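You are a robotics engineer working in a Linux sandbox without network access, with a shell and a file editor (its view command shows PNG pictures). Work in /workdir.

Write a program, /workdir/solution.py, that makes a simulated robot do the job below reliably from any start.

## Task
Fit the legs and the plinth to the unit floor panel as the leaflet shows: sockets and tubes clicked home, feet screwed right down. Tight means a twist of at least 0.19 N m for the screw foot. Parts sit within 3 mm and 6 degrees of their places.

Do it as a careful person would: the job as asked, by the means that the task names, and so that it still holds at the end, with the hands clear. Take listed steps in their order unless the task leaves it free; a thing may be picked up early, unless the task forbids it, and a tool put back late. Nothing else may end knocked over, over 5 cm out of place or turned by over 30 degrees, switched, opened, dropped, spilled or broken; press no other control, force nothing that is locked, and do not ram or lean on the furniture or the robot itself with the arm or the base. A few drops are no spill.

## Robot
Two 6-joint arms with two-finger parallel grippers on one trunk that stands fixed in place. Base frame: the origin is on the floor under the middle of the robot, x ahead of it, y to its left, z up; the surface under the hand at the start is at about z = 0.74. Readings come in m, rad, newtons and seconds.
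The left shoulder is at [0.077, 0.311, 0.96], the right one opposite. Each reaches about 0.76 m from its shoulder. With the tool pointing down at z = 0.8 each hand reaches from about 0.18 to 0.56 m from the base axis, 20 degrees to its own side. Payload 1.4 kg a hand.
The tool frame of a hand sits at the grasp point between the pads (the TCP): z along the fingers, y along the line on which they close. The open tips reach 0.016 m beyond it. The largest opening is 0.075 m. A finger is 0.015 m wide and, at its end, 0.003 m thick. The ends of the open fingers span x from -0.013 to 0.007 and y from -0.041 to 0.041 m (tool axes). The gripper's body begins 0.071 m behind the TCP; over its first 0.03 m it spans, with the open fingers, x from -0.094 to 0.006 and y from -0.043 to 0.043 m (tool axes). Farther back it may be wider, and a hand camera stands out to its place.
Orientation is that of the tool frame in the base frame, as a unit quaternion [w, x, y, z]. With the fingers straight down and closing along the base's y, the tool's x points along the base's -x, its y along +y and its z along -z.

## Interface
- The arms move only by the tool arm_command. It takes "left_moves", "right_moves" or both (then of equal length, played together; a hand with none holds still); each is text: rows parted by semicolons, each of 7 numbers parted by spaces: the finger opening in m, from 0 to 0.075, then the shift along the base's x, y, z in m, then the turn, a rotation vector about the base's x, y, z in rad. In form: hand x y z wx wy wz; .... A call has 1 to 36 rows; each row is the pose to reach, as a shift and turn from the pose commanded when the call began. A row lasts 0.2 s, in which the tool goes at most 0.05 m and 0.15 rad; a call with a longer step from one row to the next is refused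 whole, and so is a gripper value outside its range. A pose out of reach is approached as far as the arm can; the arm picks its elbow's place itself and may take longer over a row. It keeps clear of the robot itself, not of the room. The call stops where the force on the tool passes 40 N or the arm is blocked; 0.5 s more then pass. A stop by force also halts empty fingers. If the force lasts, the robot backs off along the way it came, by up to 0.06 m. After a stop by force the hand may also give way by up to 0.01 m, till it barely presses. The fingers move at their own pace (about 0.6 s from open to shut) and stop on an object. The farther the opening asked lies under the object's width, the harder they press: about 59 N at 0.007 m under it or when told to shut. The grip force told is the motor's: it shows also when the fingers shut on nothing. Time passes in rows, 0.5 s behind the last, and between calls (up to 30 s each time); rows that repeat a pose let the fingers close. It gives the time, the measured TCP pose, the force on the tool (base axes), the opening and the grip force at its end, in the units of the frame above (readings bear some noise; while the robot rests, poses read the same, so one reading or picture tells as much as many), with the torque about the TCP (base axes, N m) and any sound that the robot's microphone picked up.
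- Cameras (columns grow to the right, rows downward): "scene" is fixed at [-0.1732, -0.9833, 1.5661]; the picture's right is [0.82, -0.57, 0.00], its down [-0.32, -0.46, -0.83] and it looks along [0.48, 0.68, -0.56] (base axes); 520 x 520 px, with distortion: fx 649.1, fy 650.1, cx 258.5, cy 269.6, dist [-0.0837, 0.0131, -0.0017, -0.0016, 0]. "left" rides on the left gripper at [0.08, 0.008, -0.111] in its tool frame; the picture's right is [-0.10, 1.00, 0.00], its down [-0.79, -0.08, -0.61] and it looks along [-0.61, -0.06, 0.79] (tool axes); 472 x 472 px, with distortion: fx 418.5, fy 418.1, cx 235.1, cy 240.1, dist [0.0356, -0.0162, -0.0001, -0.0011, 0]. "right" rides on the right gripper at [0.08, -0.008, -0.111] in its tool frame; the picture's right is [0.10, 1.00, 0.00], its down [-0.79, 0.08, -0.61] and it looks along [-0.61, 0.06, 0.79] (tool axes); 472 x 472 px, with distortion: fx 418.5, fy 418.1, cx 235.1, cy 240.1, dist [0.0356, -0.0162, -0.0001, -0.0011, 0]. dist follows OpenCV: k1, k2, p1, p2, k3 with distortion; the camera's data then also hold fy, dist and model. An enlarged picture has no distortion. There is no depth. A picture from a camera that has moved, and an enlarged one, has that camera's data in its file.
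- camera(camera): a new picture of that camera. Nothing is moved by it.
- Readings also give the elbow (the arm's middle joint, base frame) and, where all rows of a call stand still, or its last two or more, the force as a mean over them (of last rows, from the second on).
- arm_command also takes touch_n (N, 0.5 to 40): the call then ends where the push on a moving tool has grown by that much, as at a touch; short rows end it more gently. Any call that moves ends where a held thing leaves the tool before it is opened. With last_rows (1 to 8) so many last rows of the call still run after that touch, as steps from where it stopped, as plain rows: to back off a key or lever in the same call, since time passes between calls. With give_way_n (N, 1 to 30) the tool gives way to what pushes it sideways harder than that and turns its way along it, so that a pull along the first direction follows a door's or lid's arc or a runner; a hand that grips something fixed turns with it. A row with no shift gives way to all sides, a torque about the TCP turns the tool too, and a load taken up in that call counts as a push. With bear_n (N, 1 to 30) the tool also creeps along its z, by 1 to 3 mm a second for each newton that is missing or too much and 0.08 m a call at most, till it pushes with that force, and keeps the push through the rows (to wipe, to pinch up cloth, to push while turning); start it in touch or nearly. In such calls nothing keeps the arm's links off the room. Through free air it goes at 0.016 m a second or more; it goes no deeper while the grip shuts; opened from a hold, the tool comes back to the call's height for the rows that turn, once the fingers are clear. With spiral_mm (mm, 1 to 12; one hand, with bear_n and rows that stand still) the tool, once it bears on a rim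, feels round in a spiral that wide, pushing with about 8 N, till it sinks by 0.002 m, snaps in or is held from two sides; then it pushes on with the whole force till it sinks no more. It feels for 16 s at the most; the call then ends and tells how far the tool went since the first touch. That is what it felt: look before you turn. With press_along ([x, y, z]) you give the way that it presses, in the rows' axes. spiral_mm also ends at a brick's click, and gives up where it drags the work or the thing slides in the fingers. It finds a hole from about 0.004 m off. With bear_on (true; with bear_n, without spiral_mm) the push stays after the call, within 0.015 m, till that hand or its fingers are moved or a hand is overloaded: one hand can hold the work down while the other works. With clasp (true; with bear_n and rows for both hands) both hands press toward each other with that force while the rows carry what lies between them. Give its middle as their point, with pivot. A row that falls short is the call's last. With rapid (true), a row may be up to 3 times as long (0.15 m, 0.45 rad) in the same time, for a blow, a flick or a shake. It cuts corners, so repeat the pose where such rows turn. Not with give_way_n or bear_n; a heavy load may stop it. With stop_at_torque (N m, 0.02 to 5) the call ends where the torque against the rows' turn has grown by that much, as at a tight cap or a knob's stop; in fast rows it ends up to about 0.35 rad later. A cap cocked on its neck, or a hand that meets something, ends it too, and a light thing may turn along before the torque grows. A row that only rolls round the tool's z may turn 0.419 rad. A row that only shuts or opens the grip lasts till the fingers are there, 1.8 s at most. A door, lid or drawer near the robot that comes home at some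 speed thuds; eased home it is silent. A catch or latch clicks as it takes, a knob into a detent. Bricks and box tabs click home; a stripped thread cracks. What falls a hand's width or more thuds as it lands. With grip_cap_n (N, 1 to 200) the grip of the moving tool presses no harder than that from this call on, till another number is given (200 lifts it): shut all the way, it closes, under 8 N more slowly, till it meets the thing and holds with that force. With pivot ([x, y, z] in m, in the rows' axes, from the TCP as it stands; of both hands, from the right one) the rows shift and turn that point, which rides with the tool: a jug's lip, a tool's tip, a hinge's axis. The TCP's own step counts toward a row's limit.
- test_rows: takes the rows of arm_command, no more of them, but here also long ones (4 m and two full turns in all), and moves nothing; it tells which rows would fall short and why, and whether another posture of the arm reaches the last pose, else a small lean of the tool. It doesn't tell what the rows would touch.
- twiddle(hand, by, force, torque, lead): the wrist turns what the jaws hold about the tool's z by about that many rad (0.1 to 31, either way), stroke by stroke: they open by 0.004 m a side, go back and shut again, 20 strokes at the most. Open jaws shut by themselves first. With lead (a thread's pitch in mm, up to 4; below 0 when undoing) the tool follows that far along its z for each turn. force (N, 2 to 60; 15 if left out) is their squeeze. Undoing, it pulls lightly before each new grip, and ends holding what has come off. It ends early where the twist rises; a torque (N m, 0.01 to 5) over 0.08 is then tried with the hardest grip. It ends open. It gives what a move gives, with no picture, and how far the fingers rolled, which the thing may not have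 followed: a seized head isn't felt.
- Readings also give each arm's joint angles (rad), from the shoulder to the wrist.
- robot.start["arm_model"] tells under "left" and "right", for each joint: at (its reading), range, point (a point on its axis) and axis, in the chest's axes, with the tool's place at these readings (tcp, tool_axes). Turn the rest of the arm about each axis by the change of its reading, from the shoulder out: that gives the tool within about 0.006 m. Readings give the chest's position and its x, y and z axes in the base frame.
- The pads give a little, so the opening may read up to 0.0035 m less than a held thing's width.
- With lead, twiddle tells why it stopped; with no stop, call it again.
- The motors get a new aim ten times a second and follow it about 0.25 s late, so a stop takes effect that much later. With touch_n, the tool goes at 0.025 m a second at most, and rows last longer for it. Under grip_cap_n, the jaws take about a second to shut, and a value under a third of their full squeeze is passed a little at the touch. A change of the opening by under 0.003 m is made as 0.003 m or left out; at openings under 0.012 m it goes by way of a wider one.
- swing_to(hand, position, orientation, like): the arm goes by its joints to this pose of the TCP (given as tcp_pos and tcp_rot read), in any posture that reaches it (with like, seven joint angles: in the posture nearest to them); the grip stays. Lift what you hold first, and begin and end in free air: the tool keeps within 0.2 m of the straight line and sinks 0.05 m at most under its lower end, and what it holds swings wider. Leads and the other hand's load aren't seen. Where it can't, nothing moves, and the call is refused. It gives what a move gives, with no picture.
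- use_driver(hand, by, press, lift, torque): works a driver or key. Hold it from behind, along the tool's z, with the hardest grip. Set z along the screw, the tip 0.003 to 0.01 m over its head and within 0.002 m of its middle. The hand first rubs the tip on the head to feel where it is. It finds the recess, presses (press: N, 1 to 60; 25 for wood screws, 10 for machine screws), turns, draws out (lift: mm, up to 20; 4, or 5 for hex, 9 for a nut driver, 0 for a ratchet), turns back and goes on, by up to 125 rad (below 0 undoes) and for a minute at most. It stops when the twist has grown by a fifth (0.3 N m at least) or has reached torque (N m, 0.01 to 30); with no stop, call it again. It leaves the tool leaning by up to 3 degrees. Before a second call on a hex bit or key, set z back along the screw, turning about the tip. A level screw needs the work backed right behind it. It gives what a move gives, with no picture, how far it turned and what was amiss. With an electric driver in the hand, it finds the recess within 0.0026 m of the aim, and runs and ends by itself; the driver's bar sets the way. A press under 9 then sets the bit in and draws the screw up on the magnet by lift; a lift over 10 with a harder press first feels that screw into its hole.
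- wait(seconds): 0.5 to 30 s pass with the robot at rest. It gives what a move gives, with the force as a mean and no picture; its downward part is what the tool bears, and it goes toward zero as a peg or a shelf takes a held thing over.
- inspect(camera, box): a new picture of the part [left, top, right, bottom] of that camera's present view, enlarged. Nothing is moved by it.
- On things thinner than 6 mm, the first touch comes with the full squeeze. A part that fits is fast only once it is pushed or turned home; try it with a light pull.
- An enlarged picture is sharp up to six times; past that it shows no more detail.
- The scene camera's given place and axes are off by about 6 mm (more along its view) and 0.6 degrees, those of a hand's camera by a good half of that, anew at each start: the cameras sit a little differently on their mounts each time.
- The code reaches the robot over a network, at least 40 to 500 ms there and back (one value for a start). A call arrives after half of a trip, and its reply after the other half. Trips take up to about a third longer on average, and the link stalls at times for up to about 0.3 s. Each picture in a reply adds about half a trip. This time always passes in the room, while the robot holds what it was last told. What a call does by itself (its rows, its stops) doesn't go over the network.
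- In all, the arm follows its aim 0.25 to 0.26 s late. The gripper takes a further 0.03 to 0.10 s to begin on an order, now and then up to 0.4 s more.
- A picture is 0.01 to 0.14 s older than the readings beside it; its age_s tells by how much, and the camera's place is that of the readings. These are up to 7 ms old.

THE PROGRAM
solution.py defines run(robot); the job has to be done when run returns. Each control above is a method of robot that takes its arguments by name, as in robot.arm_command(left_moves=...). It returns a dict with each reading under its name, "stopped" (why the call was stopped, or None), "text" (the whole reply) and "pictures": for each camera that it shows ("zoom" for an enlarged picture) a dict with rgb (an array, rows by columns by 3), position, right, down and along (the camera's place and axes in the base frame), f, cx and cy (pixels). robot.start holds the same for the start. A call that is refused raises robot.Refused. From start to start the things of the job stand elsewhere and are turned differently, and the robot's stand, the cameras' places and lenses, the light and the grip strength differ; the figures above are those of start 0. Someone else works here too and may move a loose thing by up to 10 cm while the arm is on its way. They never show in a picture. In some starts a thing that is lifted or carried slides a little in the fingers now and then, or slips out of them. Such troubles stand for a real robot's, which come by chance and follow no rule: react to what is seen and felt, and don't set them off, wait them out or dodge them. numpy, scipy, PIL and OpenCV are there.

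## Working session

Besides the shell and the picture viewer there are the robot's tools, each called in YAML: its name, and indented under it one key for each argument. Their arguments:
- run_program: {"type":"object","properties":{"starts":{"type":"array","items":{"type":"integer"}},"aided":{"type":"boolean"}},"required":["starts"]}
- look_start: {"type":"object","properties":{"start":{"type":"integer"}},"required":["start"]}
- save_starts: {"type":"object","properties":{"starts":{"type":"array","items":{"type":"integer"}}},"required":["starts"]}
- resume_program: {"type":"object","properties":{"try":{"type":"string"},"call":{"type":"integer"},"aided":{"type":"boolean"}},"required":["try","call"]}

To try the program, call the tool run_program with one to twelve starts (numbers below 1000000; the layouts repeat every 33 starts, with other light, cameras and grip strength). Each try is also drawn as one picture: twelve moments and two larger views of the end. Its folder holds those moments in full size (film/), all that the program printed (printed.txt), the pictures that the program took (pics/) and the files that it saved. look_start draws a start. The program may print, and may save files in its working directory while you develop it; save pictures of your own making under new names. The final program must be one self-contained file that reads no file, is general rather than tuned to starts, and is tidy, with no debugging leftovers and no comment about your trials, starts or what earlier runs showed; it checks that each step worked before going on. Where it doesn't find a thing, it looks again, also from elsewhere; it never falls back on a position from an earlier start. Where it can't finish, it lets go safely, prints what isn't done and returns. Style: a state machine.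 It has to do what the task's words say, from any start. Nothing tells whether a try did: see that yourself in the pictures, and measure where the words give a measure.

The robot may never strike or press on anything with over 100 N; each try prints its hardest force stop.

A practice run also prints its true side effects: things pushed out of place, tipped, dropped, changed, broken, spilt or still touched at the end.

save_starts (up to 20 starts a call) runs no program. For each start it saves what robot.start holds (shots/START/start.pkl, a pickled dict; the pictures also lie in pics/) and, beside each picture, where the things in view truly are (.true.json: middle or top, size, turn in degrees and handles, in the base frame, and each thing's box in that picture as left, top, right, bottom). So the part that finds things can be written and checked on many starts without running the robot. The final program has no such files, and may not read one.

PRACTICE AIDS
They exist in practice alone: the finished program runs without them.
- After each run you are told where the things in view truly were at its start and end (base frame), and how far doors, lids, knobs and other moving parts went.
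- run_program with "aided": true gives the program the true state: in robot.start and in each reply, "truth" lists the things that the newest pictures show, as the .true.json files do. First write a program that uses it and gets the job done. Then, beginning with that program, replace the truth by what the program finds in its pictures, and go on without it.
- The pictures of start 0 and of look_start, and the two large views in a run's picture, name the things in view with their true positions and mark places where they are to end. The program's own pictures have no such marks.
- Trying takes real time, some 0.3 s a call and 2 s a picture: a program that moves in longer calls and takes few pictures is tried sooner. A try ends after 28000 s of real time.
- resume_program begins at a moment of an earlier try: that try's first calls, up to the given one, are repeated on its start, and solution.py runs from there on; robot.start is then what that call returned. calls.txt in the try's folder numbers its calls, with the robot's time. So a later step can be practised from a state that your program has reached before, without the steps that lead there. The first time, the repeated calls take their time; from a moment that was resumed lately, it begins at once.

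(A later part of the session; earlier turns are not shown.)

```bash
cd /workdir; cat src/55_grips.py src/70_handling.py
```

```text
# ---------------------------------------------------------------- grips, and the moves that bring a part to its seat

PAD = np.array([-0.003, 0.0, 0.008])
YAWS = spin("z", np.arange(0, 360, 10) * DEG)
LIFT = 0.02
HOVER = 0.008
FUSSY = 5.0
DRAG_OPENING = 0.056
GENTLE, FIRM = 6, 200
# The tilts at which a part may be left for a new grip. A foot that leans only a little rights itself.
LEANING_RESTS = {SOCKET: (30, 109), TUBE: (90,), CLIP: (), FOOT: (12, 59, 90)}


def across(heights, tilts, width):
    """Grips that close across a thing's axis at these heights: tool poses, the thing's widths, and the squeezes."""
    heights, tilts = np.broadcast_arrays(heights, tilts)
    return shift(z=heights) @ pointing(0, tilts * DEG) @ shift(*-PAD), np.full(len(tilts), width), np.full(len(tilts), FIRM)


def by_the_rim():
    """The same for grips on both faces of a foot's plate. They reach far, as the hand can lie low on its side.

    The plate is a wedge, so the fingers go in up to the neck and squeeze gently.
    """
    tilts, rolls = grid((88, 80, 72, 66), (-90, 90))
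    poses = shift(-0.011, 0, 0.0332) @ pointing(0, tilts * DEG) @ spin("z", rolls * DEG) @ shift(0.003, 0, -0.016)
    return poses, np.full(len(tilts), 0.02), np.full(len(tilts), GENTLE)


def grips_on(kind):
    """The grips on a kind of part, in its frame; the poses are laid out as turns about its axis by styles."""
    slight, steep, under = np.arange(-40, 61, 5), np.arange(70, 121, 10), np.arange(130, 231, 10)
    raised = 0.003 * np.minimum(np.abs(slight) / 25, 1)
    if kind is SOCKET:
        families = [across(0.0225 + raised, slight, 0.042), across(0.016, np.r_[steep, -steep, -50, -60], 0.042),
                    across(0.004, under, 0.056)]
    elif kind is TUBE:
        families = [across(*grid([0.025, 0.05, 0.075], np.arange(0, 360, 10)), 0.032)]
    elif kind is CLIP:
        families = [across(0.0115 + raised, slight, 0.042)]
    else:
        families = [across(0.032, np.r_[slight, steep, -steep, -50, -60], 0.055), across(0.028, under, 0.055), by_the_rim()]
    poses, widths, squeezes = (np.concatenate(column) for column in zip(*families))
    return YAWS[:, None] @ poses, widths, squeezes


GRIPS = {kind: grips_on(kind) for kind in SEATS}


def opening_for(width):
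    return np.minimum(width + np.minimum(0.022, 0.78 * width), OPEN)


def way_out(tools, rise):
    """The tool poses above, along the faces of the pads, and farther out, to look from."""
    up = unit(UP - axis_of(tools, "y") * tools[..., 2, 1:2])
    back = up - axis_of(tools, "z")
    risen = moved(tools, rise * up)
    return risen, moved(risen, 0.04 * back / np.maximum(norm(back), 0.1)[..., None])


def effort(arm, tools, rise, things, openings, fussy=1.0, spare=1.0):
    """How awkward it is to work at the tool poses and to come and go; infinite where there is too little to spare."""
    costs = np.full(tools.shape[:-2], np.inf)
    able = (arm.solve(tools)[1] > 0.03 * spare) & (tools[..., 2, 2] < 0)
    tools, openings = tools[able], np.broadcast_to(openings, able.shape)[able]
    joints, room = arm.solve(np.array([tools, *way_out(tools, rise)]))
    room, balls = room.min(0), balls_of(arm, joints, openings)
    below = room_around(*balls, [thing for thing in things if thing.kind.tone == "wood"]).min(0)
    beside = np.minimum(room_around(*balls, [thing for thing in things if thing.kind.tone != "wood"], 0),
                        body_room(arm, joints, openings)).min(0)
    stretch = np.maximum(-0.72 - joints[0, :, 2], 0)
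    cost = (fussy * (lean_of(tools @ spin("x", np.pi)) ** 2 + 3 * tools[:, 2, 1] ** 2) + 5 * (fussy - 1) * stretch ** 2
            + 0.1 * norm(joints[0, :, 4:]) ** 2 + 0.03 / np.maximum(room, 0.01)
            + 2 * np.maximum(1 - below / 0.008, 0) ** 2 + 2 * np.maximum(1 - beside / 0.011, 0) ** 2)
    for failed in arm.failures:
        cost += 3 * np.exp(-(norm(origin(tools - failed)) / 0.04) ** 2 - 2 * np.sum((tools - failed)[:, :3, :3] ** 2, (1, 2)))
    costs[able] = np.where((room > 0.03 * spare) & (np.minimum(below, beside) > 0.004 * spare - 0.003), cost, np.inf)
    return costs


class Station:
    """A pose at which a part is taken or left, with the effort of each grip (arms by turns by styles).

    role: "seat", "rest", "source", or "cramped source", where the fingers open only a little wider than the part and
    may brush its neighbours. Gentle grips are a last resort, and do not serve at a seat.
    """

    def __init__(self, arms, part, things, role):
        self.pose, self.final, cramped = part.pose, role == "seat", role == "cramped source"
        rise, fussy = (SEATS[part.kind][1] + HOVER, FUSSY) if self.final else (LIFT, 1.0)
        grips, widths, squeezes = GRIPS[part.kind]
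        self.openings = widths + 0.011 if cramped else opening_for(widths)
        self.taking = np.where(squeezes == FIRM, 0, np.inf if self.final else 1.5) + [
            effort(arm, part.pose @ grips, rise, things + [part], self.openings - 0.003 * cramped, fussy, 1 - 0.7 * cramped)
            for arm in arms]
        self.leaving = self.taking if part.kind is CLIP else self.taking.min(1, keepdims=True) + lean_of(part.pose)


class Move:
    """The easiest way to bring a part from one station to another in one grip."""

    def __init__(self, arms, part, start, end):
        costs = start.taking + end.leaving
        hand, turn, style = np.unravel_index(np.argmin(costs), costs.shape)
        grips, widths, squeezes = GRIPS[part.kind]
        self.grip, self.width, self.squeeze, self.opening = grips[turn, style], widths[style], squeezes[style], start.openings[style]
        self.cost, self.arm, self.part, self.goal, self.final = costs.min(), arms[hand], part, end.pose, end.final


def free_spots(arms, panel, things):
    """A few places on the panel and on the table where there is room to leave a part."""
    x, y = grid(np.arange(-0.14, 0.2, 0.02), np.arange(-0.6, 0.61, 0.02))
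    spots = np.c_[x + panel[0, 3], y + panel[1, 3], np.full(len(x), TABLE)]
    inward = np.min(PANEL.pieces[0].half[:2] - np.abs(place(inverse(panel), spots)[:, :2]), 1)
    spots[inward > 0.055, 2] = panel[2, 3]
    room = np.full(len(spots), 0.09)
    for thing in things:
        heights = (0.005, 0.03) if thing.kind is not PANEL else (0.012,)
        gaps = np.min([piece.distance(place(inverse(thing.pose), spots + height * UP))
                       for piece in thing.kind.pieces for height in heights], 0)
        room = np.minimum(room, np.where((thing.kind is PANEL) & (inward > 0.055), 1, gaps))
    room[norm(spots[:, None] - place(panel, HOLES)).min(1) < 0.045] = 0
    wishes = [(0.4, 0.0)] + [arm.base[:2] + (out, 0) for arm in arms for out in (0.3, 0.48)]
    best = {int(np.argmax(np.where(room > 0.04, 4 * room - norm(spots[:, :2] - wish), -9))) for wish in wishes}
    return [spots[k] for k in sorted(best) if room[k] > 0.04]


def rests_at(kind, spots, tilts):
    """Poses in which a part may be left at the spots."""
    return [kind.resting(*spot, turn * DEG, tilt * DEG) for spot in spots for tilt in tilts
            for turn in (range(0, 360, 60) if kind is CLIP or tilt % 180 else [0])]


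def plan_move(arms, parts, seat, panel, things, role):
    """The first move of the easiest way to bring one of the parts to the seat, by way of rests where need be; or None."""
    kind = parts[0].kind
    goal = Station(arms, Thing(kind, seat), things, "seat")
    starts = [Station(arms, part, [thing for thing in things if thing is not part], role) for part in parts]
    stations, onward, ways = [goal], [0.0], []
    spots = free_spots(arms, panel, things)
    for tilts, enough in (((), 0.0), ((0,), 1.8), (LEANING_RESTS[kind], 4.0)):
        if ways and ways[0][0] < goal.leaving.min() + enough:
            break
        stations += [Station(arms, Thing(kind, pose), things, "rest") for pose in rests_at(kind, spots, tilts)]
        steps = np.array([[np.min(start.taking + end.leaving) + 0.7 for end in stations] for start in stations])
        onward = np.append(0, np.full(len(stations) - 1, np.inf))
        for _ in range(3):
            onward = np.minimum(onward, (steps + onward).min(1))
        moves = [(Move(arms, part, start, end), rest) for part, start in zip(parts, starts) for end, rest in zip(stations, onward)]
        ways = sorted(((move.cost + rest, move) for move, rest in moves if move.cost + rest < np.inf), key=lambda way: way[0])
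    return ways[0][1] if ways else None


def tube_drags(arm, tube, others):
    """Ways to draw a lying tube away from its neighbours with the open fingers held high: tool poses, shift and opening."""
    tilts, turns = grid(np.arange(-20, 51, 10) * DEG, (0, np.pi))
    along = axis_of(tube.pose, "z")
    starts = shift(*tube.middle + 0.017 * UP) @ pointing(np.arctan2(along[1], along[0]) + turns, tilts) @ shift(*-PAD)
    line = place(tube.pose, np.outer(np.linspace(0, 0.1, 11), UP))
    for by in np.outer((0.025, -0.025), np.cross(UP, along)):
        if lean_of(tube.pose) > 1 and room_around(line + by, 0.0, others, 0) > room_around(line, 0.0, others, 0) + 0.008:
            yield starts, 1.5 * by, DRAG_OPENING


def pawings(arm, part, others):
    """The same for drawing any part nearer, with the shut fingers laid on top of it."""
    corners = place(part.pose, part.kind.corners)
    top = corners[corners[:, 2] > corners[:, 2].max() - 0.002].mean(0)
    bearing = np.arctan2(*(top - arm.base)[1::-1])
    tilts, rolls = grid(np.arange(30, 76, 5) * DEG, (-np.pi / 2, np.pi / 2))
    starts = shift(*top) @ pointing(bearing, tilts) @ spin("z", rolls) @ shift(0.008, 0, -0.004)
    for by in -0.045 * axis_of(spin("z", bearing + np.array([0, -40, 40, -75, 75]) * DEG), "x"):
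        if all(room_around(corners + share * by + 0.004 * UP, 0.0, others, 0) > 0.002 for share in (0.5, 1)):
            yield starts, by, 0.0
            return


def plan_drag(arms, parts, things, drags):
    """The easiest of the drags on one of the parts: the arm, its tool poses at the start and the end, its opening; or None."""
    ways = []
    for part, arm in itertools.product(parts, arms):
        others = [thing for thing in things if thing is not part]
        for starts, by, opening in drags(arm, part, others):
            costs = sum(effort(arm, tools, LIFT, others, opening, spare=0.3) for tools in (starts, moved(starts, by)))
            start = starts[np.argmin(costs)]
            room = room_around(place(part.pose, part.kind.skin) + by, 0.0, others, 0)
            ways.append((costs.min() - 50 * room, arm, start, moved(start, by), opening))
    best = min(ways, key=lambda way: way[0], default=(np.inf,))
    return best[1:] if best[0] < np.inf else None
# ---------------------------------------------------------------- taking and leaving a part

def relocate(rig, view, part):
    """Takes the part's pose from a close view."""
    others = in_front(rig.obstacles(part), view, part.middle)
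    fit = best_fit([view], part.kind, part.pose, freedom(part, 0.004), others)
    if part.kind is CLIP:
        turned = [Fit([view], CLIP, fit.pose @ spin("z", turn * DEG), freedom(part, 0.004), (10, 6, 3, 2), others)
                  for turn in range(20, 360, 20)]
        fit = max([fit] + turned, key=lambda other: other.matched + 6 * (other is fit))
    say("  relocate", part.kind.name, (between(part.pose, fit.pose) * 1e3).round(0), fit.matched, round(fit.share, 2))  # dev
    keep("relocate", view, [Thing(part.kind, fit.pose)])  # dev
    if fit.share < (0.45 if part.kind.tone == "black" else 0.3):
        raise Setback(f"the {part.kind.name} is not where it was", part.middle)
    part.pose = fit.pose


def sight_load(rig, arm):
    """Takes a picture, and from it how the load sits in the fingers."""
    view, load = rig.look(arm), arm.load
    others = [thing for thing in rig.things if thing.kind.tone == load.kind.tone]
    fit = best_fit([view], load.kind, view.tool @ load.pose, [0.002] * 3 + [0.02] * 3, others, origin(view.tool))
    say("  in hand", (between(view.tool @ load.pose, fit.pose) * 1e3).round(1), fit.matched, round(fit.share, 2))  # dev
    keep("hand", view, [Thing(load.kind, fit.pose)])  # dev
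    if fit.share > 0.3:
        load.pose = inverse(view.tool) @ fit.pose
    return view


def reach_for(rig, arm, tool):
    """Lowers the open hand to the pose, where it may brush something."""
    above = way_out(tool, LIFT)[0]
    for _ in range(3):
        rig.slide(arm, above)
        rig.settle(arm, above, 0.003 + arm.vagueness)
        arm.push = np.zeros(6)
        rig.slide(arm, tool, step=0.007)
        rig.settle(arm, tool, 0.002 + 0.7 * arm.vagueness)
        say("  reach", (between(tool, arm.tool) * 1e3).round(1))  # dev
        if norm(origin(tool) - origin(arm.tool)) < 0.0045 + 0.5 * arm.vagueness:
            return
        rig.slide(arm, way_out(arm.tool, LIFT)[0], hold=0)
        arm.push = None
    arm.failures.append(tool)
    raise Setback(f"something is in the {arm.name} hand's way", origin(tool))


def take(rig, move):
    """Picks the part up. Returns False, with the part left alone, if a close look calls for another plan."""
    arm, part = move.arm, move.part
    arm.opening = move.opening
    rig.travel(arm, arm.solve(way_out(part.pose @ move.grip, LIFT)[1])[0])
    view, planned = rig.look(arm), part.pose
    relocate(rig, view, part)
    change, tool = between(planned, part.pose), part.pose @ move.grip
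    if (part.kind is TUBE and tell_ends(part, [view], rig.obstacles(part)) or norm(change[:3]) > 0.008
            or norm(change[3:]) > 12 * DEG or arm.solve(tool)[1] < 0.005):
        return False
    reach_for(rig, arm, tool)
    rig.set_jaws({arm: 0.0}, move.squeeze)
    say("  shut", round(arm.width, 4), (between(tool, arm.tool) * 1e3).round(1), arm.force)  # dev
    if not move.width - 0.006 < arm.width < move.width + 0.004:
        let_go(rig, arm, move.opening, LIFT)
        arm.failures.append(tool)
        raise Setback(f"the {part.kind.name} was missed", part.middle)
    aside = inverse(arm.tool) @ tool
    aside[1, 3] = 0.0
    rig.things.remove(part)
    arm.load, arm.held_width, part.pose = part, arm.width, aside @ inverse(move.grip)
    risen = moved(arm.tool, (LIFT + 0.005) * UP)
    rig.slide(arm, risen, hold=0)
    arm.push = None
    rig.slide(arm, way_out(risen, 0)[1])
    sight_load(rig, arm)
    return True


def drag(rig, arm, start, end, opening):
    """Draws a thing along between or under the fingers."""
    arm.opening = opening
    above, out = way_out(start, LIFT)
    rig.travel(arm, arm.solve(out)[0])
    rig.slide(arm, above)
    rig.settle(arm, above, 0.003 + arm.vagueness)
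    arm.push = np.zeros(6)
    rig.slide(arm, start, end, step=0.003)
    let_go(rig, arm, opening, LIFT)


def let_go(rig, arm, opening, rise):
    """Opens the fingers and draws the hand clear."""
    arm.load = None
    rig.set_jaws({arm: opening})
    risen, out = way_out(arm.tool, rise)
    rig.slide(arm, risen, hold=0)
    arm.push = None
    rig.slide(arm, out)


def best_tool(rig, arm, poses, rise, fussy):
    """The easiest tool pose that puts the load at one of the poses, turned about its axis if it is round; or None."""
    turns = YAWS[:1] if arm.load.kind is CLIP else spin("z", np.arange(0, 360, 5) * DEG)
    tools = (np.reshape(poses, (-1, 1, 4, 4)) @ turns @ inverse(arm.load.pose)).reshape(-1, 4, 4)
    costs = effort(arm, tools, rise, rig.things, opening_for(arm.held_width), fussy, 0.2)
    return tools[np.argmin(costs)] if np.isfinite(costs).any() else None


def set_down(rig, arm, rest=None):
    """Leaves the load at a pose in which it rests; or else wherever and however that is easiest.

    If the fingers stand out below it, it is let go from a little higher.
    """
    part = arm.load
    anywhere = rests_at(part.kind, free_spots(rig.arms, rig.panel.pose, rig.things), (0,) + LEANING_RESTS[part.kind])
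    for gap, rests in itertools.product((0, 0.004, 0.01), (rest, anywhere)):
        tool = None if rests is None else best_tool(rig, arm, shift(z=gap) @ np.reshape(rests, (-1, 4, 4)), LIFT, 1.0)
        if tool is not None:
            break
    else:
        raise Setback(f"no place for the {part.kind.name}")
    rest = moved(tool @ part.pose, -gap * UP)
    rig.travel(arm, arm.solve(way_out(tool, LIFT)[1])[0])
    sight_load(rig, arm)
    tool = moved(rest, gap * UP) @ inverse(part.pose)
    rig.slide(arm, moved(tool, LIFT * UP), moved(tool, 0.01 * UP))
    arm.push = np.zeros(6)
    rig.slide(arm, moved(tool, -0.004 * UP), step=0.004)
    say("  down", (between(tool, arm.tool) * 1e3).round(1), arm.force)  # dev
    part.pose = moved(rest, (origin(arm.tool @ part.pose) - origin(rest)) * (1, 1, 0))
    if part.kind is FOOT and lean_of(rest) < 20 * DEG:
        part.pose = FOOT.resting(*origin(part.pose)[:2], place(rest, FOOT.corners)[:, 2].min())
    rig.things.append(part)
    let_go(rig, arm, opening_for(arm.held_width), LIFT)


def put_down_here(rig, arm):
    """Lowers the load onto whatever is below it, and lets go."""
    for _ in range(12):
        gap = clearance(arm, arm.joints, rig.obstacles(*rig.loose(PLINTH)), load=arm.load)
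        if gap < 0.002 or rig.slide(arm, moved(arm.tool, -gap * UP), step=0.006)["stopped"]:
            break
    let_go(rig, arm, opening_for(arm.held_width), LIFT)
```

```bash
cd /workdir; cat src/80_plinth.py
```

```text
# ---------------------------------------------------------------- hanging the plinth

PINS = np.array([(-0.105, -0.0095, 0.0263), (0.105, -0.0095, 0.0263)])
PIN_DEPTH = 0.0137
PLINTH_WEIGHT = 3.5
PINCH, ASKEW = 12, 38 * DEG
CLIP_LEEWAY = 36 * DEG
PLINTH_SKIN = np.column_stack(grid(np.linspace(-0.15, 0.15, 31), (0, 0.016), (0.003, 0.03, 0.06, 0.12)))
EYE = np.array([(0, 0.037, 0.016)])
LEG = Kind("leg", "black", SOCKET.pieces[1:] + [Drum(16, 40, 116), Drum(27.2, 115.3, 128.8, foot=(0.2, 0.2), crown=(7, 1.6))])


def sight_plinth(rig, view, start, pivot, held=False):
    """The Fit of the plinth from among starts around a pose. One that is held is also sought where it may have slid to."""
    shifts = np.column_stack(grid((0, -0.01, 0.01), (0, -0.004, 0.004, -0.008, 0.008), (0, -0.005, 0.005)))
    others = [leg for leg in rig.fitted() if norm(leg.middle - origin(view.pose)) < norm(pivot - origin(view.pose)) + 0.2]
    fits = [Fit([view], PLINTH, start @ shift(*by), [0.004] * 3 + [0.015] * 3, (8, 5, 3, 2), others, pivot) for by in shifts]
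    fit = max(fits, key=lambda fit: fit.matched - (norm(between(start, fit.pose)[:3]) / 0.004) ** 2)
    if held and fit.share < 0.55:
        slid = max((Fit([view], PLINTH, twisted(start @ shift(x, 0, z), np.r_[[0] * 5, turn], pivot), [0.006] * 3 + [0.04] * 3,
                        (20, 12, 8, 5, 3, 2), others, pivot)
                    for x, z, turn in zip(*grid((-0.01, 0, 0.01), np.arange(-0.048, 0.001, 0.012), (-0.08, 0, 0.08)))),
                   key=lambda fit: fit.matched)
        say("  slid?", (between(start, slid.pose) * 1e3).round(0), slid.matched, round(slid.share, 2), "near", fit.matched, round(fit.share, 2))  # dev
        fit = slid if slid.share > 0.55 and slid.matched > fit.matched + 20 else fit
    say("  board", view.arm.name, (between(start, fit.pose) * 1e3).round(0), fit.matched, round(fit.share, 2))  # dev
    keep("board" + view.arm.name[0], view, [Thing(PLINTH, fit.pose)])  # dev
    return fit


def sight_leg(rig, views, hole):
    """The Fit of the leg at that hole."""
    base, clip = rig.seat(SOCKET, hole), rig.fitted(CLIP, hole)[0]
    others = [part for part in rig.fitted() if part.seat[1] != hole and part.seat[1] > 1] + [clip]
    leg = best_fit(views, LEG, base, [0.003, 0.003, 0.002, 0.008, 0.008, 0], others, place(clip.pose, EYE)[0])
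    say("  leg", hole, (between(base, leg.pose) * 1e3).round(1), leg.matched, round(leg.share, 2))  # dev
    keep(f"leg{hole}", views[0], [Thing(LEG, leg.pose)])  # dev
    return leg


def peer_at_clip(rig, hole, facing=np.zeros(3)):
    """A close picture of the clip at that hole."""
    around = np.column_stack(grid((-0.012, 0.012), (0.03, 0.042), (0.005, 0.02, 0.035)))
    points = place(rig.seat(CLIP, hole), np.vstack([around, [(0, 0, 0.115), (0, -0.035, -0.02)]]))
    return rig.peer(points, (0.2, 0.3), facing)


def turn_of(rig, clip):
    return heading(inverse(rig.seat(*clip.seat)) @ clip.pose)


def eye_offsets(rig):
    """How far each clip's eye is off its place, along the panel's axes."""
    return np.array([place(spin("z", turn_of(rig, rig.fitted(CLIP, hole)[0])), EYE)[0] for hole in (0, 1)]) - EYE


def worst_turn(rig):
    """The turn of the clip that is farther off its place."""
    return max((turn_of(rig, clip) for clip in rig.fitted(CLIP)), key=abs)


def sight_clip(rig, clip):
    """Takes the clip's turn on its tube from a close look. What is unclear or unexpected is looked at from other sides too."""
    hole, facing, votes = clip.seat[1], np.zeros(3), np.zeros(60)
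    others = rig.fitted(TUBE) + rig.fitted(FOOT) + [Thing(BRACKETS, plinth.pose) for plinth in rig.loose(PLINTH)]
    for convincing in (60, 42, 30):
        view = peer_at_clip(rig, hole, facing)
        facing = axis_of(spin("z", 140 * DEG) @ view.pose, "z") * (1, 1, 0)
        views = [view, rig.look(view.arm, clip.middle, 0.11)]
        leg = sight_leg(rig, views, hole)
        if leg.share < 0.35:
            continue
        ring = leg.pose @ inverse(rig.seat(SOCKET, hole)) @ clip.pose
        fits = [Fit(views[1:], CLIP, ring @ spin("z", turn * DEG), [0.0005] * 3 + [0, 0, 0.05], (10, 6, 3, 2), others,
                    origin(ring)) for turn in range(0, 360, 6)]
        matched = np.array([fit.matched + 4 * (fit is fits[0]) for fit in fits])
        votes += matched - np.median(matched)
        turn = heading(inverse(ring) @ fits[np.argmax(votes)].pose)
        say("  clip", hole, round((turn_of(rig, clip) + turn) / DEG, 1), votes.max(), votes[0], np.median(matched))  # dev
        keep(f"clip{hole}", views[1], [Thing(CLIP, fits[np.argmax(votes)].pose)])  # dev
        if votes.max() > (12 if abs(turn) < 12 * DEG else convincing):
            clip.pose = clip.pose @ spin("z", turn)
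            verdict(rig, view.arm, clip)  # dev
            return
    if not votes.any():
        raise Setback("the legs are not where they were")


def blocks_clips(rig, plinth):
    """Whether the plinth stands where the eyes go as the clips are turned to their places."""
    eyes = [place(rig.seat(*clip.seat) @ spin("z", np.linspace(0, turn_of(rig, clip), 12)), EYE)[:, 0] for clip in rig.fitted(CLIP)]
    return room_around(np.vstack(eyes), 0.008, [Thing(BRACKETS, plinth.pose)]) < 0.004


def parking(rig):
    """A pose beside the plinth's seat, at which its pins are clear of the clips' way back."""
    return rig.seat(PLINTH, 0) @ shift(np.copysign(0.027, worst_turn(rig)))


def turn_clip(rig, clip):
    """Reaches down past the foot and turns the clip toward its place, as far as one grip allows. Returns the arm used."""
    rises, hole, turn = (LIFT, 0.06, 0.1), clip.seat[1], turn_of(rig, clip)
    for (tilt, opening), most in itertools.product(((59, 0.068), (56, 0.064), (54, 0.06)), np.array([70, 50, 35, 22, 12]) * DEG):
        grips = spin("z", np.arange(0, 360, 3) * DEG) @ across(0.017, [tilt], 0.042)[0] @ shift(z=-0.002)
        by = np.clip(-turn, -most, most)
        poses = clip.pose @ spin("z", np.linspace(0, by, 6))
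        checks = list(itertools.product(poses[[0, -1]], rises)) + [(pose, 0.0) for pose in poses[1:-1]]
        costs = np.array([sum(effort(arm, pose @ grips, rise, rig.obstacles(clip) + [Thing(CLIP, pose)], opening, spare=0.6)
                              for pose, rise in checks) for arm in rig.arms])
        if np.isfinite(costs).any():
            break
    else:
        raise Setback("the clip cannot be reached")
    hand, best = np.unravel_index(np.argmin(costs), costs.shape)
    arm, grip = rig.arms[hand], grips[best]
    say("  TURN CLIP", hole, arm.name, round(by / DEG), "of", round(turn / DEG), opening, tilt, round(costs.min()))  # dev
    arm.opening = opening
    rig.travel(arm, arm.solve(way_out(clip.pose @ grip, rises[-1])[1])[0])
    leg, top = sight_leg(rig, [rig.look(arm)], hole), shift(z=0.12)
    if leg.share > 0.35:
        rig.place_panel(moved(rig.panel.pose, origin(leg.pose @ top) - origin(rig.seat(SOCKET, hole) @ top)))
    reach_for(rig, arm, clip.pose @ grip)
    rig.set_jaws({arm: 0.0}, GENTLE)
    say("  shut", round(arm.width, 4), (between(clip.pose @ grip, arm.tool) * 1e3).round(1), arm.force)  # dev
    if abs(arm.width - 0.0415) < 0.004:
        clip.pose = clip.pose @ spin("z", swivel(rig, arm, clip, grip, 0.0, by, 4 * DEG)[0])
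    let_go(rig, arm, opening, rises[-1])
    return arm


def look_at_plinth(rig, plinth):
    """Takes the plinth's pose from a wide view."""
    points = place(plinth.pose, np.column_stack(grid(np.linspace(-0.16, 0.16, 7), (-0.02,), (0.01, 0.06, 0.13))))
    relocate(rig, rig.peer(points, (0.3, 0.42), axis_of(plinth.pose, "y")), plinth)


def pin_miss(rig, view, hole, plinth):
    """How far the pin at that hole is off its place, along the panel's axes, if the plinth stands on the panel; or None."""
    views = [view, rig.look(view.arm, place(rig.seat(PLINTH, 0), PINS * (1.1, 3, 2.4))[hole], 0.15)]
    leg = sight_leg(rig, views, hole)
    seat = leg.pose @ shift(*-HOLES[hole]) @ PLINTH_SEAT
    start = seat @ shift(*place(inverse(rig.seat(PLINTH, 0)), origin(plinth.pose)[None])[0] * (1, 1, 0))
    board = best_fit(views, PLINTH, start, [0.002, 0.002, 0, 0.006, 0.006, 0.006], rig.fitted(), place(start, PINS)[hole])
    miss = (place(inverse(seat) @ board.pose, PINS) - PINS)[hole]
    say("  pin", hole, view.arm.name, (miss * 1e3).round(1), (between(seat, board.pose)[3:] / DEG).round(1), board.matched, round(board.share, 2))  # dev
    keep(f"pin{hole}", views[1], [Thing(PLINTH, board.pose), Thing(LEG, leg.pose)])  # dev
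    verdict(rig, view.arm, Thing(PLINTH, rig.seat(PLINTH, 0)))  # dev
    return miss if leg.share > 0.28 and board.share > 0.45 else None


def sight_pin(rig, hole, plinth):
    """A close picture of the leg at that hole with the plinth's end behind it, and the pin's miss in it.

    What is unclear, or shows the pin beside its eye, is looked at from other places too.
    """
    points = np.array([(0.15, -0.003, z) for z in (0.01, 0.05, 0.09, 0.12)] + [(0.13, -0.003, 0.003), (0.12, -0.003, 0.12),
                      (0.105, -0.0465, 0.135), (0.105, -0.08, 0.005), (0.135, -0.0465, 0.005)]) * (2 * hole - 1, 1, 1)
    for aside in (0.0, 1.0, -0.5):
        facing = rig.panel.pose[:3, :3] @ (aside * (1 - 2 * hole), 1, 0)
        view = rig.peer(place(rig.seat(PLINTH, 0), points), (0.22, 0.34), facing)
        miss = pin_miss(rig, view, hole, plinth)
        if miss is not None and abs(miss[1]) < 0.0045:
            return view, miss
    raise Setback("the plinth is not at its seat", plinth.middle)


def pinch(skew, shallower=0.0):
    """For fingers askew on an end of the plinth: how far they reach past its corner, how much of its length lies
    between them, and their width."""
    overlap = 0.021 - 0.007 * skew - shallower
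    bite = (overlap + 0.016 * np.sin(skew)) / np.cos(skew)
    return overlap, bite, 0.016 * np.cos(skew) + bite * np.sin(skew)


def skew_of(grip):
    return np.arcsin(min(abs(grip[0, 1]), 0.9))


def grips_at_end(side):
    """Grips on one end of the plinth, by styles and skews, with their widths and drawbacks. Askew, a hand reaches farther."""
    heights, tilts = (column[:, None] for column in grid([0.07, 0.08, 0.09, 0.105, 0.118], np.arange(40, 90, 4) * DEG))
    skews = np.arange(0, 61, 5) * DEG + 0 * tilts
    overlap, bite, widths = pinch(skews)
    poses = (shift(side * (0.15 - bite / 2), 0.008, heights) @ spin("z", np.pi / 2 + side * (np.pi / 2 - skews))
             @ shift(overlap / 2) @ pointing(0, tilts) @ shift(0.011, 0, -0.0165))
    return poses, widths, 2.5 * skews ** 2 + 30 * np.maximum(heights - 0.105, 0)


def grips_on_top(places=(0,), drawback=2):
    places, turns, tilts = (column[:, None] for column in grid(places, [0, np.pi], np.arange(-20, 61, 5) * DEG))
    poses = shift(places, 0.008, 0.104) @ pointing(turns, tilts) @ shift(*-PAD)
    return poses, np.full(tilts.shape, 0.016), drawback + tilts ** 2 / 2


def blindness(arm, grips):
    """The share of the nearest pin and leg that lies outside the picture of a hand with these grips."""
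    points = np.array([(0.105, -0.0095, z) for z in (0.015, 0.03, 0.05)] + [(0.105, y, 0.05) for y in (-0.03, -0.05, -0.07)])
    seen = place(inverse(grips @ arm.mount), points * (-arm.side, 1, 1))
    return np.mean(np.any(np.abs(seen[..., :2]) > 0.54 * seen[..., 2:], -1), -1)


def easiest_hold(arm, family, start, way, end, things):
    """The cost of the easiest grip of a family, that grip at each pose of the way, and its width at the start.

    Where one skew does not suit both the start and the end, the hand swivels on the plinth as it goes.
    """
    poses, spans, drawbacks = family
    taking, leaving = (drawbacks + effort(arm, pose @ poses, 0.0, things + [Thing(PLINTH, pose)], spans + 0.014, 0, 0.6)
                       for pose in (start, end))
    swivels = np.abs(np.subtract.outer(*[np.arange(poses.shape[1])] * 2))
    costs = taking[:, :, None] + (leaving + 2 * blindness(arm, poses) * swivels.any())[:, None] + 0.3 * swivels + (swivels > 0)
    for best in np.argsort(costs, None)[:min(np.isfinite(costs).sum(), 200)]:
        style, first, last = np.unravel_index(best, costs.shape)
        grips = blend(poses[style, first], poses[style, last], np.linspace(0, 1, len(way)))
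        joints, room = arm.solve(way @ grips)
        if room.min() > 0.02 and clearance(arm, joints, things, spans[style, first]).min() > 0.002:
            return costs.flat[best], grips, spans[style, first]
    return np.inf, None, None


def plinth_room(poses, things):
    """How far the plinth keeps from the things at each pose."""
    return room_around(place(poses, np.vstack([PLINTH_SKIN, BRACKETS.corners[::4]])), 0, things)


def plinth_way(start, end, things):
    """Poses that lead from over one pose of the plinth to over another, as low as the things allow."""
    for height in (TABLE + 0.055, TABLE + 0.17):
        first, last = (moved(pose, (height - pose[2, 3]) * UP) for pose in (start, end))
        way = np.concatenate([first[None], glide(first, last, 0.02)])
        if plinth_room(way, [thing for thing in things if thing.kind is FOOT]).min() > 0.003:
            break
    return way


class Carry:
    """The easiest way for one of the teams of hands to bring the plinth from one pose to another, and the doing of it.

    grips: each hand's pose on the plinth. trim: by how much the hands are told to go beyond, so that they get there.
    """

    def __init__(self, rig, start, end, final=False, teams=None):
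        self.rig, self.goal, self.final, self.trim = rig, end, final, np.zeros(6)
        things = [thing for thing in rig.things if thing.kind is not PLINTH]
        self.way = end[None] if teams else plinth_way(start, end @ shift(y=0.012 * final), things)
        right, left = rig.arms
        options = [{arm: easiest_hold(arm, family, start, self.way, end, things) for arm, family in team.items()} for team in
                   teams or ({right: grips_at_end(1), left: grips_at_end(-1)}, {right: grips_on_top()}, {left: grips_on_top()})]
        costs = [sum(hold[0] for hold in option.values()) for option in options]
        self.cost, self.holds = min(costs), options[np.argmin(costs)]
        self.plinth, self.grips = None, {}

    @property
    def pose(self):
        """Where the hands have the plinth."""
        marks = 0.03 * np.vstack([np.eye(3), -np.eye(3)])
        own, now = (place(np.array(tools), marks).reshape(-1, 3)
                    for tools in (list(self.grips.values()), [arm.tool for arm in self.grips]))
        pose = shift(*now.mean(0))
        pose[:3, :3] = Rotation.align_vectors(now - now.mean(0), own - own.mean(0))[0].as_matrix()
        return pose @ shift(*-own.mean(0))

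    def know(self, pose):
        self.plinth.pose = pose
        self.grips = {arm: inverse(pose) @ arm.tool for arm in self.holds}

    def go(self, *poses, step=0.012, bearing=PLINTH_WEIGHT, shove=0.0, grips=None):
        """Takes the plinth straight from pose to pose, bearing so much of its weight, shoving it lengthwise and
        swivelling to other grips.

        So that it is not squeezed out, hands that sit askew press toward each other and shut only so far.
        """
        path = np.vstack([glide(start, end, step) for start, end in zip((self.pose,) + poses, poses)])
        path = np.array([twisted(pose, self.trim, origin(pose)) for pose in path])
        before, self.grips = self.grips, grips or self.grips
        clasp = PINCH * max(np.sin(max(map(skew_of, self.grips.values()))) - 0.35, 0) * (len(self.grips) > 1)
        for arm, grip in self.grips.items():
            if arm.load:
                arm.opening = pinch(skew_of(grip), 0.007)[2] * (skew_of(grip) > ASKEW)
            lengthwise = (shove - clasp * np.sign(grip[0, 3])) * axis_of(path[-1], "x")
            arm.push = np.r_[bearing / len(self.grips) * UP + lengthwise, 0, 0, 0]
        shares = np.linspace(0, 1, len(path) + 1)[1:]
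        self.rig.move({arm: arm.solve(path @ blend(before[arm], grip, shares))[0] for arm, grip in self.grips.items()})
        self.plinth.pose = self.pose

    def settle(self, pose, within=0.0012):
        """Takes the plinth to the pose and nudges it until it is there."""
        self.go(pose, step=0.006)
        for _ in range(3):
            say("  settle", (between(pose, self.pose) * 1e3).round(1), [round(arm.width, 4) for arm in self.grips])  # dev
            if norm(place(pose, PINS) - place(self.pose, PINS)).max() < within:
                break
            self.trim = np.clip(self.trim + 0.7 * between(self.pose, pose), *np.outer((-1, 1), [0.03] * 3 + [0.1] * 3))
            self.go(pose)

    def grasp(self, plinth, squeeze):
        rig, self.plinth, tools = self.rig, plinth, {}
        for arm in rig.arms:
            rig.park(arm)
        for arm, (_, grips, width) in self.holds.items():
            arm.opening, tool = min(width + 0.022, OPEN), plinth.pose @ grips[0]
            rig.travel(arm, arm.solve(way_out(tool, 0)[1])[0], alone=False)
            view = rig.look(arm)
            fit = sight_plinth(rig, view, plinth.pose, origin(tool))
            if fit.share < 0.4:
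                raise Setback("the plinth is not where it was", plinth.middle)
            tools[arm] = moved(tool, origin(fit.pose @ grips[0]) - origin(tool))
        for arm, tool in tools.items():
            rig.slide(arm, way_out(tool, 0)[1], tool, step=0.008)
            arm.push = np.zeros(6)
            rig.settle(arm, tool, 0.002)
        rig.set_jaws({arm: width * (skew_of(grips[0]) > ASKEW) for arm, (_, grips, width) in self.holds.items()}, squeeze)
        say("  shut", [(round(arm.width, 4), round(float(self.holds[arm][2]), 4), (between(tools[arm], arm.tool) * 1e3).round(0)) for arm in tools])  # dev
        self.know(plinth.pose)
        if any(not max(0.012, self.holds[arm][2] - 0.012) < arm.width < self.holds[arm][2] + 0.01 for arm in tools):
            self.let_go()
            raise Setback("the plinth was missed", plinth.middle)
        self.go(plinth.pose, bearing=0)
        say("  clasped", [(round(arm.width, 4), (between(tools[arm], arm.tool) * 1e3).round(0)) for arm in tools])  # dev
        for arm in tools:
            arm.load, arm.held_width = Thing(PLINTH, inverse(self.grips[arm])), 0.016

    def take(self, plinth):
        start = plinth.pose
        self.grasp(plinth, PINCH if len(self.holds) > 1 else FIRM)
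        self.go(start)
        verdict(self.rig, self.rig.arms[0], Thing(PLINTH, self.pose))  # dev
        self.go(moved(start, 0.015 * UP), self.way[0], step=0.006)
        for k, pose in enumerate(self.way[1:]):
            self.go(pose, step=0.008, grips={arm: grips[k + 1] @ inverse(grips[k]) @ self.grips[arm]
                                             for arm, (_, grips, _) in self.holds.items()})
            say("  carried", [round(arm.width, 4) for arm in self.grips], (between(pose, self.pose) * 1e3).round(0))  # dev
            if len(self.grips) > 1 and (abs(self.pose[2, 3] - pose[2, 3]) > 0.007 or k == len(self.way) - 2):
                self.look()

    def let_go(self):
        for arm in self.grips:
            arm.load, arm.push = None, np.zeros(6)
        self.rig.move({arm: arm.joints for arm in self.grips})
        self.rig.set_jaws({arm: min(max(arm.width, 0.016) + 0.016, OPEN) for arm in self.grips})
        for arm in self.grips:
            arm.push = None
            self.rig.slide(arm, way_out(arm.tool, 0)[1], step=0.008)

    def look(self):
        """Takes from a picture of each pin how the hands have the plinth. Returns the holes, views and Fits that showed it."""
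        rig, start, seen = self.rig, self.pose, []
        for hole in (0, 1):
            try:
                view = rig.look(rig.arms[1 - hole]) if len(self.grips) > 1 else peer_at_clip(rig, hole)
            except Setback:
                continue
            board = sight_plinth(rig, view, start, place(start, PINS)[hole], held=True)
            if board.share > 0.4:
                seen.append((hole, view, board))
        if seen:
            self.know(blend(seen[0][2].pose, seen[-1][2].pose, [0.5])[0])
        return seen

    def lower(self, rest):
        """Stands the plinth at a pose, by a way that keeps its pins over the clips, and lets go."""
        height = max(self.pose[2, 3], rest[2, 3] + PIN_DEPTH + HOVER)
        self.go(moved(self.pose, (height - self.pose[2, 3]) * UP), step=0.006)
        self.settle(moved(rest, (height - rest[2, 3]) * UP), 0.003)
        self.settle(moved(rest, 0.008 * UP), 0.002)
        self.go(moved(rest, -0.003 * UP), step=0.004, bearing=0)
        self.plinth.pose = moved(rest, (origin(self.pose) - origin(rest)) * (1, 1, 0))
        self.let_go()

    def sight(self):
        """Looks at both pins and legs. Returns the mouths of the eyes, as the hands' readings have them."""
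        rig, seen = self.rig, self.look()
        if not seen:
            raise Setback("the plinth has shifted in the fingers", self.plinth.middle)
        eyes = np.array([place(rig.fitted(CLIP, hole)[0].pose, EYE)[0] for hole in (0, 1)])
        slopes = self.goal[:3, :3] @ np.eye(5)[[(0, 1, 2), (0, 3, 4)],]
        normal, pull = np.diag(np.array([0.002] + [0.005] * 4) ** -2), np.zeros(5)
        for hole, view, board in seen:
            leg, ray = sight_leg(rig, [view], hole), unit(eyes[hole] - origin(view.pose))
            if leg.share > 0.35:
                miss = (place(leg.pose @ inverse(rig.seat(SOCKET, hole)), eyes) - eyes
                        - place(board.pose, PINS) + place(self.pose, PINS))[hole]
                weight = slopes[hole].T @ inverse(board.doubt + leg.doubt + np.eye(3) * 0.0004 ** 2 + np.outer(ray, ray) * 0.005 ** 2)
                normal, pull = normal + weight @ slopes[hole], pull + weight @ miss
        say("  eyes", (np.linalg.solve(normal, pull) * 1e3).round(1), (np.sqrt(np.diag(inverse(normal))) * 1e3).round(1), "pins off", (((place(self.pose, PINS) - eyes - slopes @ np.linalg.solve(normal, pull)) @ self.goal[:3, :3]) * 1e3).round(1).tolist())  # dev
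        verdict(rig, seen[0][1].arm, Thing(PLINTH, rig.seat(PLINTH, 0)))  # dev
        return eyes + slopes @ np.linalg.solve(normal, pull)

    def over(self, points, offsets):
        """The upright pose that has the pins at the points, each off by so much along the panel's axes."""
        first, second = points + np.array(offsets) @ self.goal[:3, :3].T
        along = unit(second - first)
        return (shift(*(first + second) / 2) @ spin("z", np.arctan2(along[1], along[0])) @ spin("y", -np.arcsin(along[2]))
                @ shift(*-PINS.mean(0)))

    def misses(self, eyes):
        """How far the pins' tips are off the mouths of the eyes, along the panel's axes."""
        return (place(self.pose, PINS) - eyes) @ self.goal[:3, :3]

    def swing(self, eyes, offsets, holes):
        """Turns the clips at these holes so that their eyes follow pins with these offsets, which are thereby used up."""
        before = eye_offsets(self.rig)
        for hole in holes:
            sine = np.clip((before[hole, 0] + offsets[hole, 0]) / EYE[0, 1], -0.8, 0.8)
            self.rig.fitted(CLIP, hole)[0].pose = self.rig.seat(CLIP, hole) @ spin("z", -np.arcsin(sine))
            offsets[hole, 0] = 0.0
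        eyes += (eye_offsets(self.rig) - before) @ self.goal[:3, :3].T

    def draw(self, pose):
        """Takes the plinth to the pose with a pin in its eye. It goes by steps, rising in each, so that no clip is weighed down."""
        start = self.pose
        count = int(abs((origin(pose) - origin(start)) @ self.goal[:3, 0]) / 0.005)
        if count:
            stops = [moved(pose, share * (origin(start) - origin(pose)) * (1, 1, 0)) for share in np.linspace(1, 0, count + 1)]
            self.go(*[moved(stop, rise * UP) for pair in zip(stops, stops[1:]) for stop, rise in zip(pair, (-0.002, 0.002))], step=0.002)

    def hang(self):
        """Dabs each pin on its eye until it sinks in. Returns the mouths of the eyes.

        The eye that is farther off its place comes first, and is then drawn along by its pin. The plinth draws near by
        steps, since its face would turn a clip that it brushed.
        """
        self.settle(moved(self.goal @ shift(y=0.012), (PIN_DEPTH + HOVER + 0.005) * UP), 0.003)
        eyes, offsets = self.sight(), np.zeros((2, 3))
        sunk, searches = np.zeros(2, bool), [Search(0.0018, 0.002) for _ in PINS]
        for attempt in range(10):
            lead = int(np.argmax(np.abs(eye_offsets(self.rig)[:, 0]) - sunk))
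            apart = ((eyes[1] - eyes[0]) @ self.goal[:3, 0] - norm(PINS[1] - PINS[0])) * (2 * lead - 1)
            both = abs(apart) < 0.003 and not sunk.any()
            offsets[lead, :2] = searches[lead].best() - (both * apart / 2, 0)
            offsets[1 - lead, 0] = offsets[lead, 0] + apart
            if not sunk.any():
                offsets[1 - lead, 1] = 0.0 if both else 0.004
            offsets[:, 2] = np.where(sunk, -0.008, 0.007)
            self.swing(eyes, offsets, np.flatnonzero(sunk))
            if sunk.any():
                self.draw(self.over(eyes, offsets + np.outer(~sunk, (0, 0.003, 0.002))))
            elif attempt % 2 == 0:
                self.settle(self.over(eyes, offsets + (0, 0.006, 0)), 0.003)
                eyes = self.sight()
            self.settle(self.over(eyes, offsets + np.outer(~sunk, (0, 0.003, 0))), 0.002)
            self.settle(self.over(eyes, offsets))
            offsets[:, 2] = np.where(sunk | both | (np.arange(2) == lead), -0.011, 0.003)
            self.go(self.over(eyes, offsets), step=0.004, bearing=PLINTH_WEIGHT * (1 - len(self.grips) / 4))
            misses = self.misses(eyes)
            sunk = (misses[:, 2] < -0.0055) & (offsets[:, 2] < 0) & (sunk | (norm(misses[:, :2]) < 0.008))
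            say("  peck", lead, (offsets[lead, :2] * 1e3).round(1), (misses * 1e3).round(1).tolist(), sunk, round(apart * 1e3, 1))  # dev
            if sunk.all():
                return eyes
            if not sunk[lead]:
                searches[lead].misses.append(misses[lead, :2])
            offsets = np.c_[misses[:, :2], np.where(sunk, -0.008, 0.007)]
            self.go(self.over(eyes, offsets), step=0.005)
        self.go(self.over(eyes, [(0, 0.003, HOVER)] * 2), step=0.005)
        raise Setback("the plinth's pins did not go in")

    def rock(self, pose):
        """Rocks the plinth on the panel, so that no pin stays jammed and no clip cocked."""
        for angle in (0.0, -0.05, 0.025, 0.0):
            self.go(pose @ spin("x", angle), step=0.004, bearing=0)

    def stand(self, eyes):
        """Centres the plinth by its pins, stands it on the panel and, if both pins are right in, lets go."""
        offsets = self.misses(eyes)
        offsets[:, 0] -= np.mean((0.8 * offsets + eye_offsets(self.rig))[:, 0])
        offsets[:, 2] = -0.011
        self.swing(eyes, offsets, (0, 1))
        truly(self, "dabbed")  # dev
        self.draw(self.over(eyes, offsets))
        self.go(self.over(eyes, offsets), step=0.002)
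        offsets[:, 2] = -PIN_DEPTH - 0.002
        self.rock(self.over(eyes, offsets))
        say("  stood", (self.misses(eyes) * 1e3).round(1).tolist())  # dev
        if self.misses(eyes)[:, 2].max() > -0.0105 and self.misses(self.sight())[:, 2].mean() > -0.0105:
            self.go(self.over(eyes, offsets * (1, 1, 0) + HOVER * UP), step=0.005)
            raise Setback("the plinth's pins have jammed")
        self.plinth.pose = self.goal
        self.let_go()
        truly(self, "free")  # dev


def plan_carry(rig, plinth):
    """The first Carry toward the plinth's seat: straight there, or to a rest between the legs for a new grip.

    While a clip is to be turned, the Carry leads out of its way.
    """
    final = abs(worst_turn(rig)) < CLIP_LEEWAY
    seat = rig.seat(PLINTH, 0) if final else parking(rig)
    direct = Carry(rig, plinth.pose, seat, final)
    ways = [(direct.cost, direct)]
    x, y, turns = grid((-0.03, 0.03), (-0.05, 0, 0.05), np.arange(-120, -59, 15) * DEG)
    rests = rig.panel.pose @ shift(x, y) @ spin("z", turns)
    for rest in rests[plinth_room(moved(rests, 0.005 * UP), rig.fitted()) > 0.007] if direct.cost == np.inf else ():
        first = Carry(rig, plinth.pose, rest)
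        if first.cost < np.inf:
            ways.append((first.cost + Carry(rig, rest, seat, final).cost, first))
    cost, carry = min(ways, key=lambda way: way[0])
    if cost == np.inf:
        raise Setback("the plinth cannot be brought to its seat")
    return carry


def set_straight(rig, plinth):
    """Slides the hung plinth lengthwise with one hand, while the other watches an end."""
    families = (grips_on_top((-0.05, 0, 0.05), 0), grips_at_end(1), grips_at_end(-1))
    carry = Carry(rig, plinth.pose, plinth.pose, teams=[{arm: grips} for arm in rig.arms for grips in families])
    if carry.cost == np.inf:
        raise Setback("the plinth cannot be reached")
    holder, = carry.holds
    say("  STRAIGHT", describe(carry))  # dev
    carry.grasp(plinth, PINCH)
    try:
        hole = int(np.argmax(norm(place(plinth.pose, PINS) - (origin(holder.tool) + holder.base) / 2)))
        (view, miss), target = sight_pin(rig, hole, plinth), carry.pose
        for _ in range(10):
            if miss is None or abs(miss[0]) < 0.0008 or abs(miss[1]) > 0.005:
                break
            plinth.pose = rig.seat(PLINTH, 0) @ shift(*miss)
            target = target @ shift(-np.clip(0.7 * miss[0], -0.003, 0.003))
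            carry.go(target, step=0.001, bearing=0, shove=-np.sign(miss[0]))
            miss = pin_miss(rig, rig.look(view.arm), hole, plinth)
    finally:
        carry.let_go()
    truly(carry, "nudged")  # dev
```

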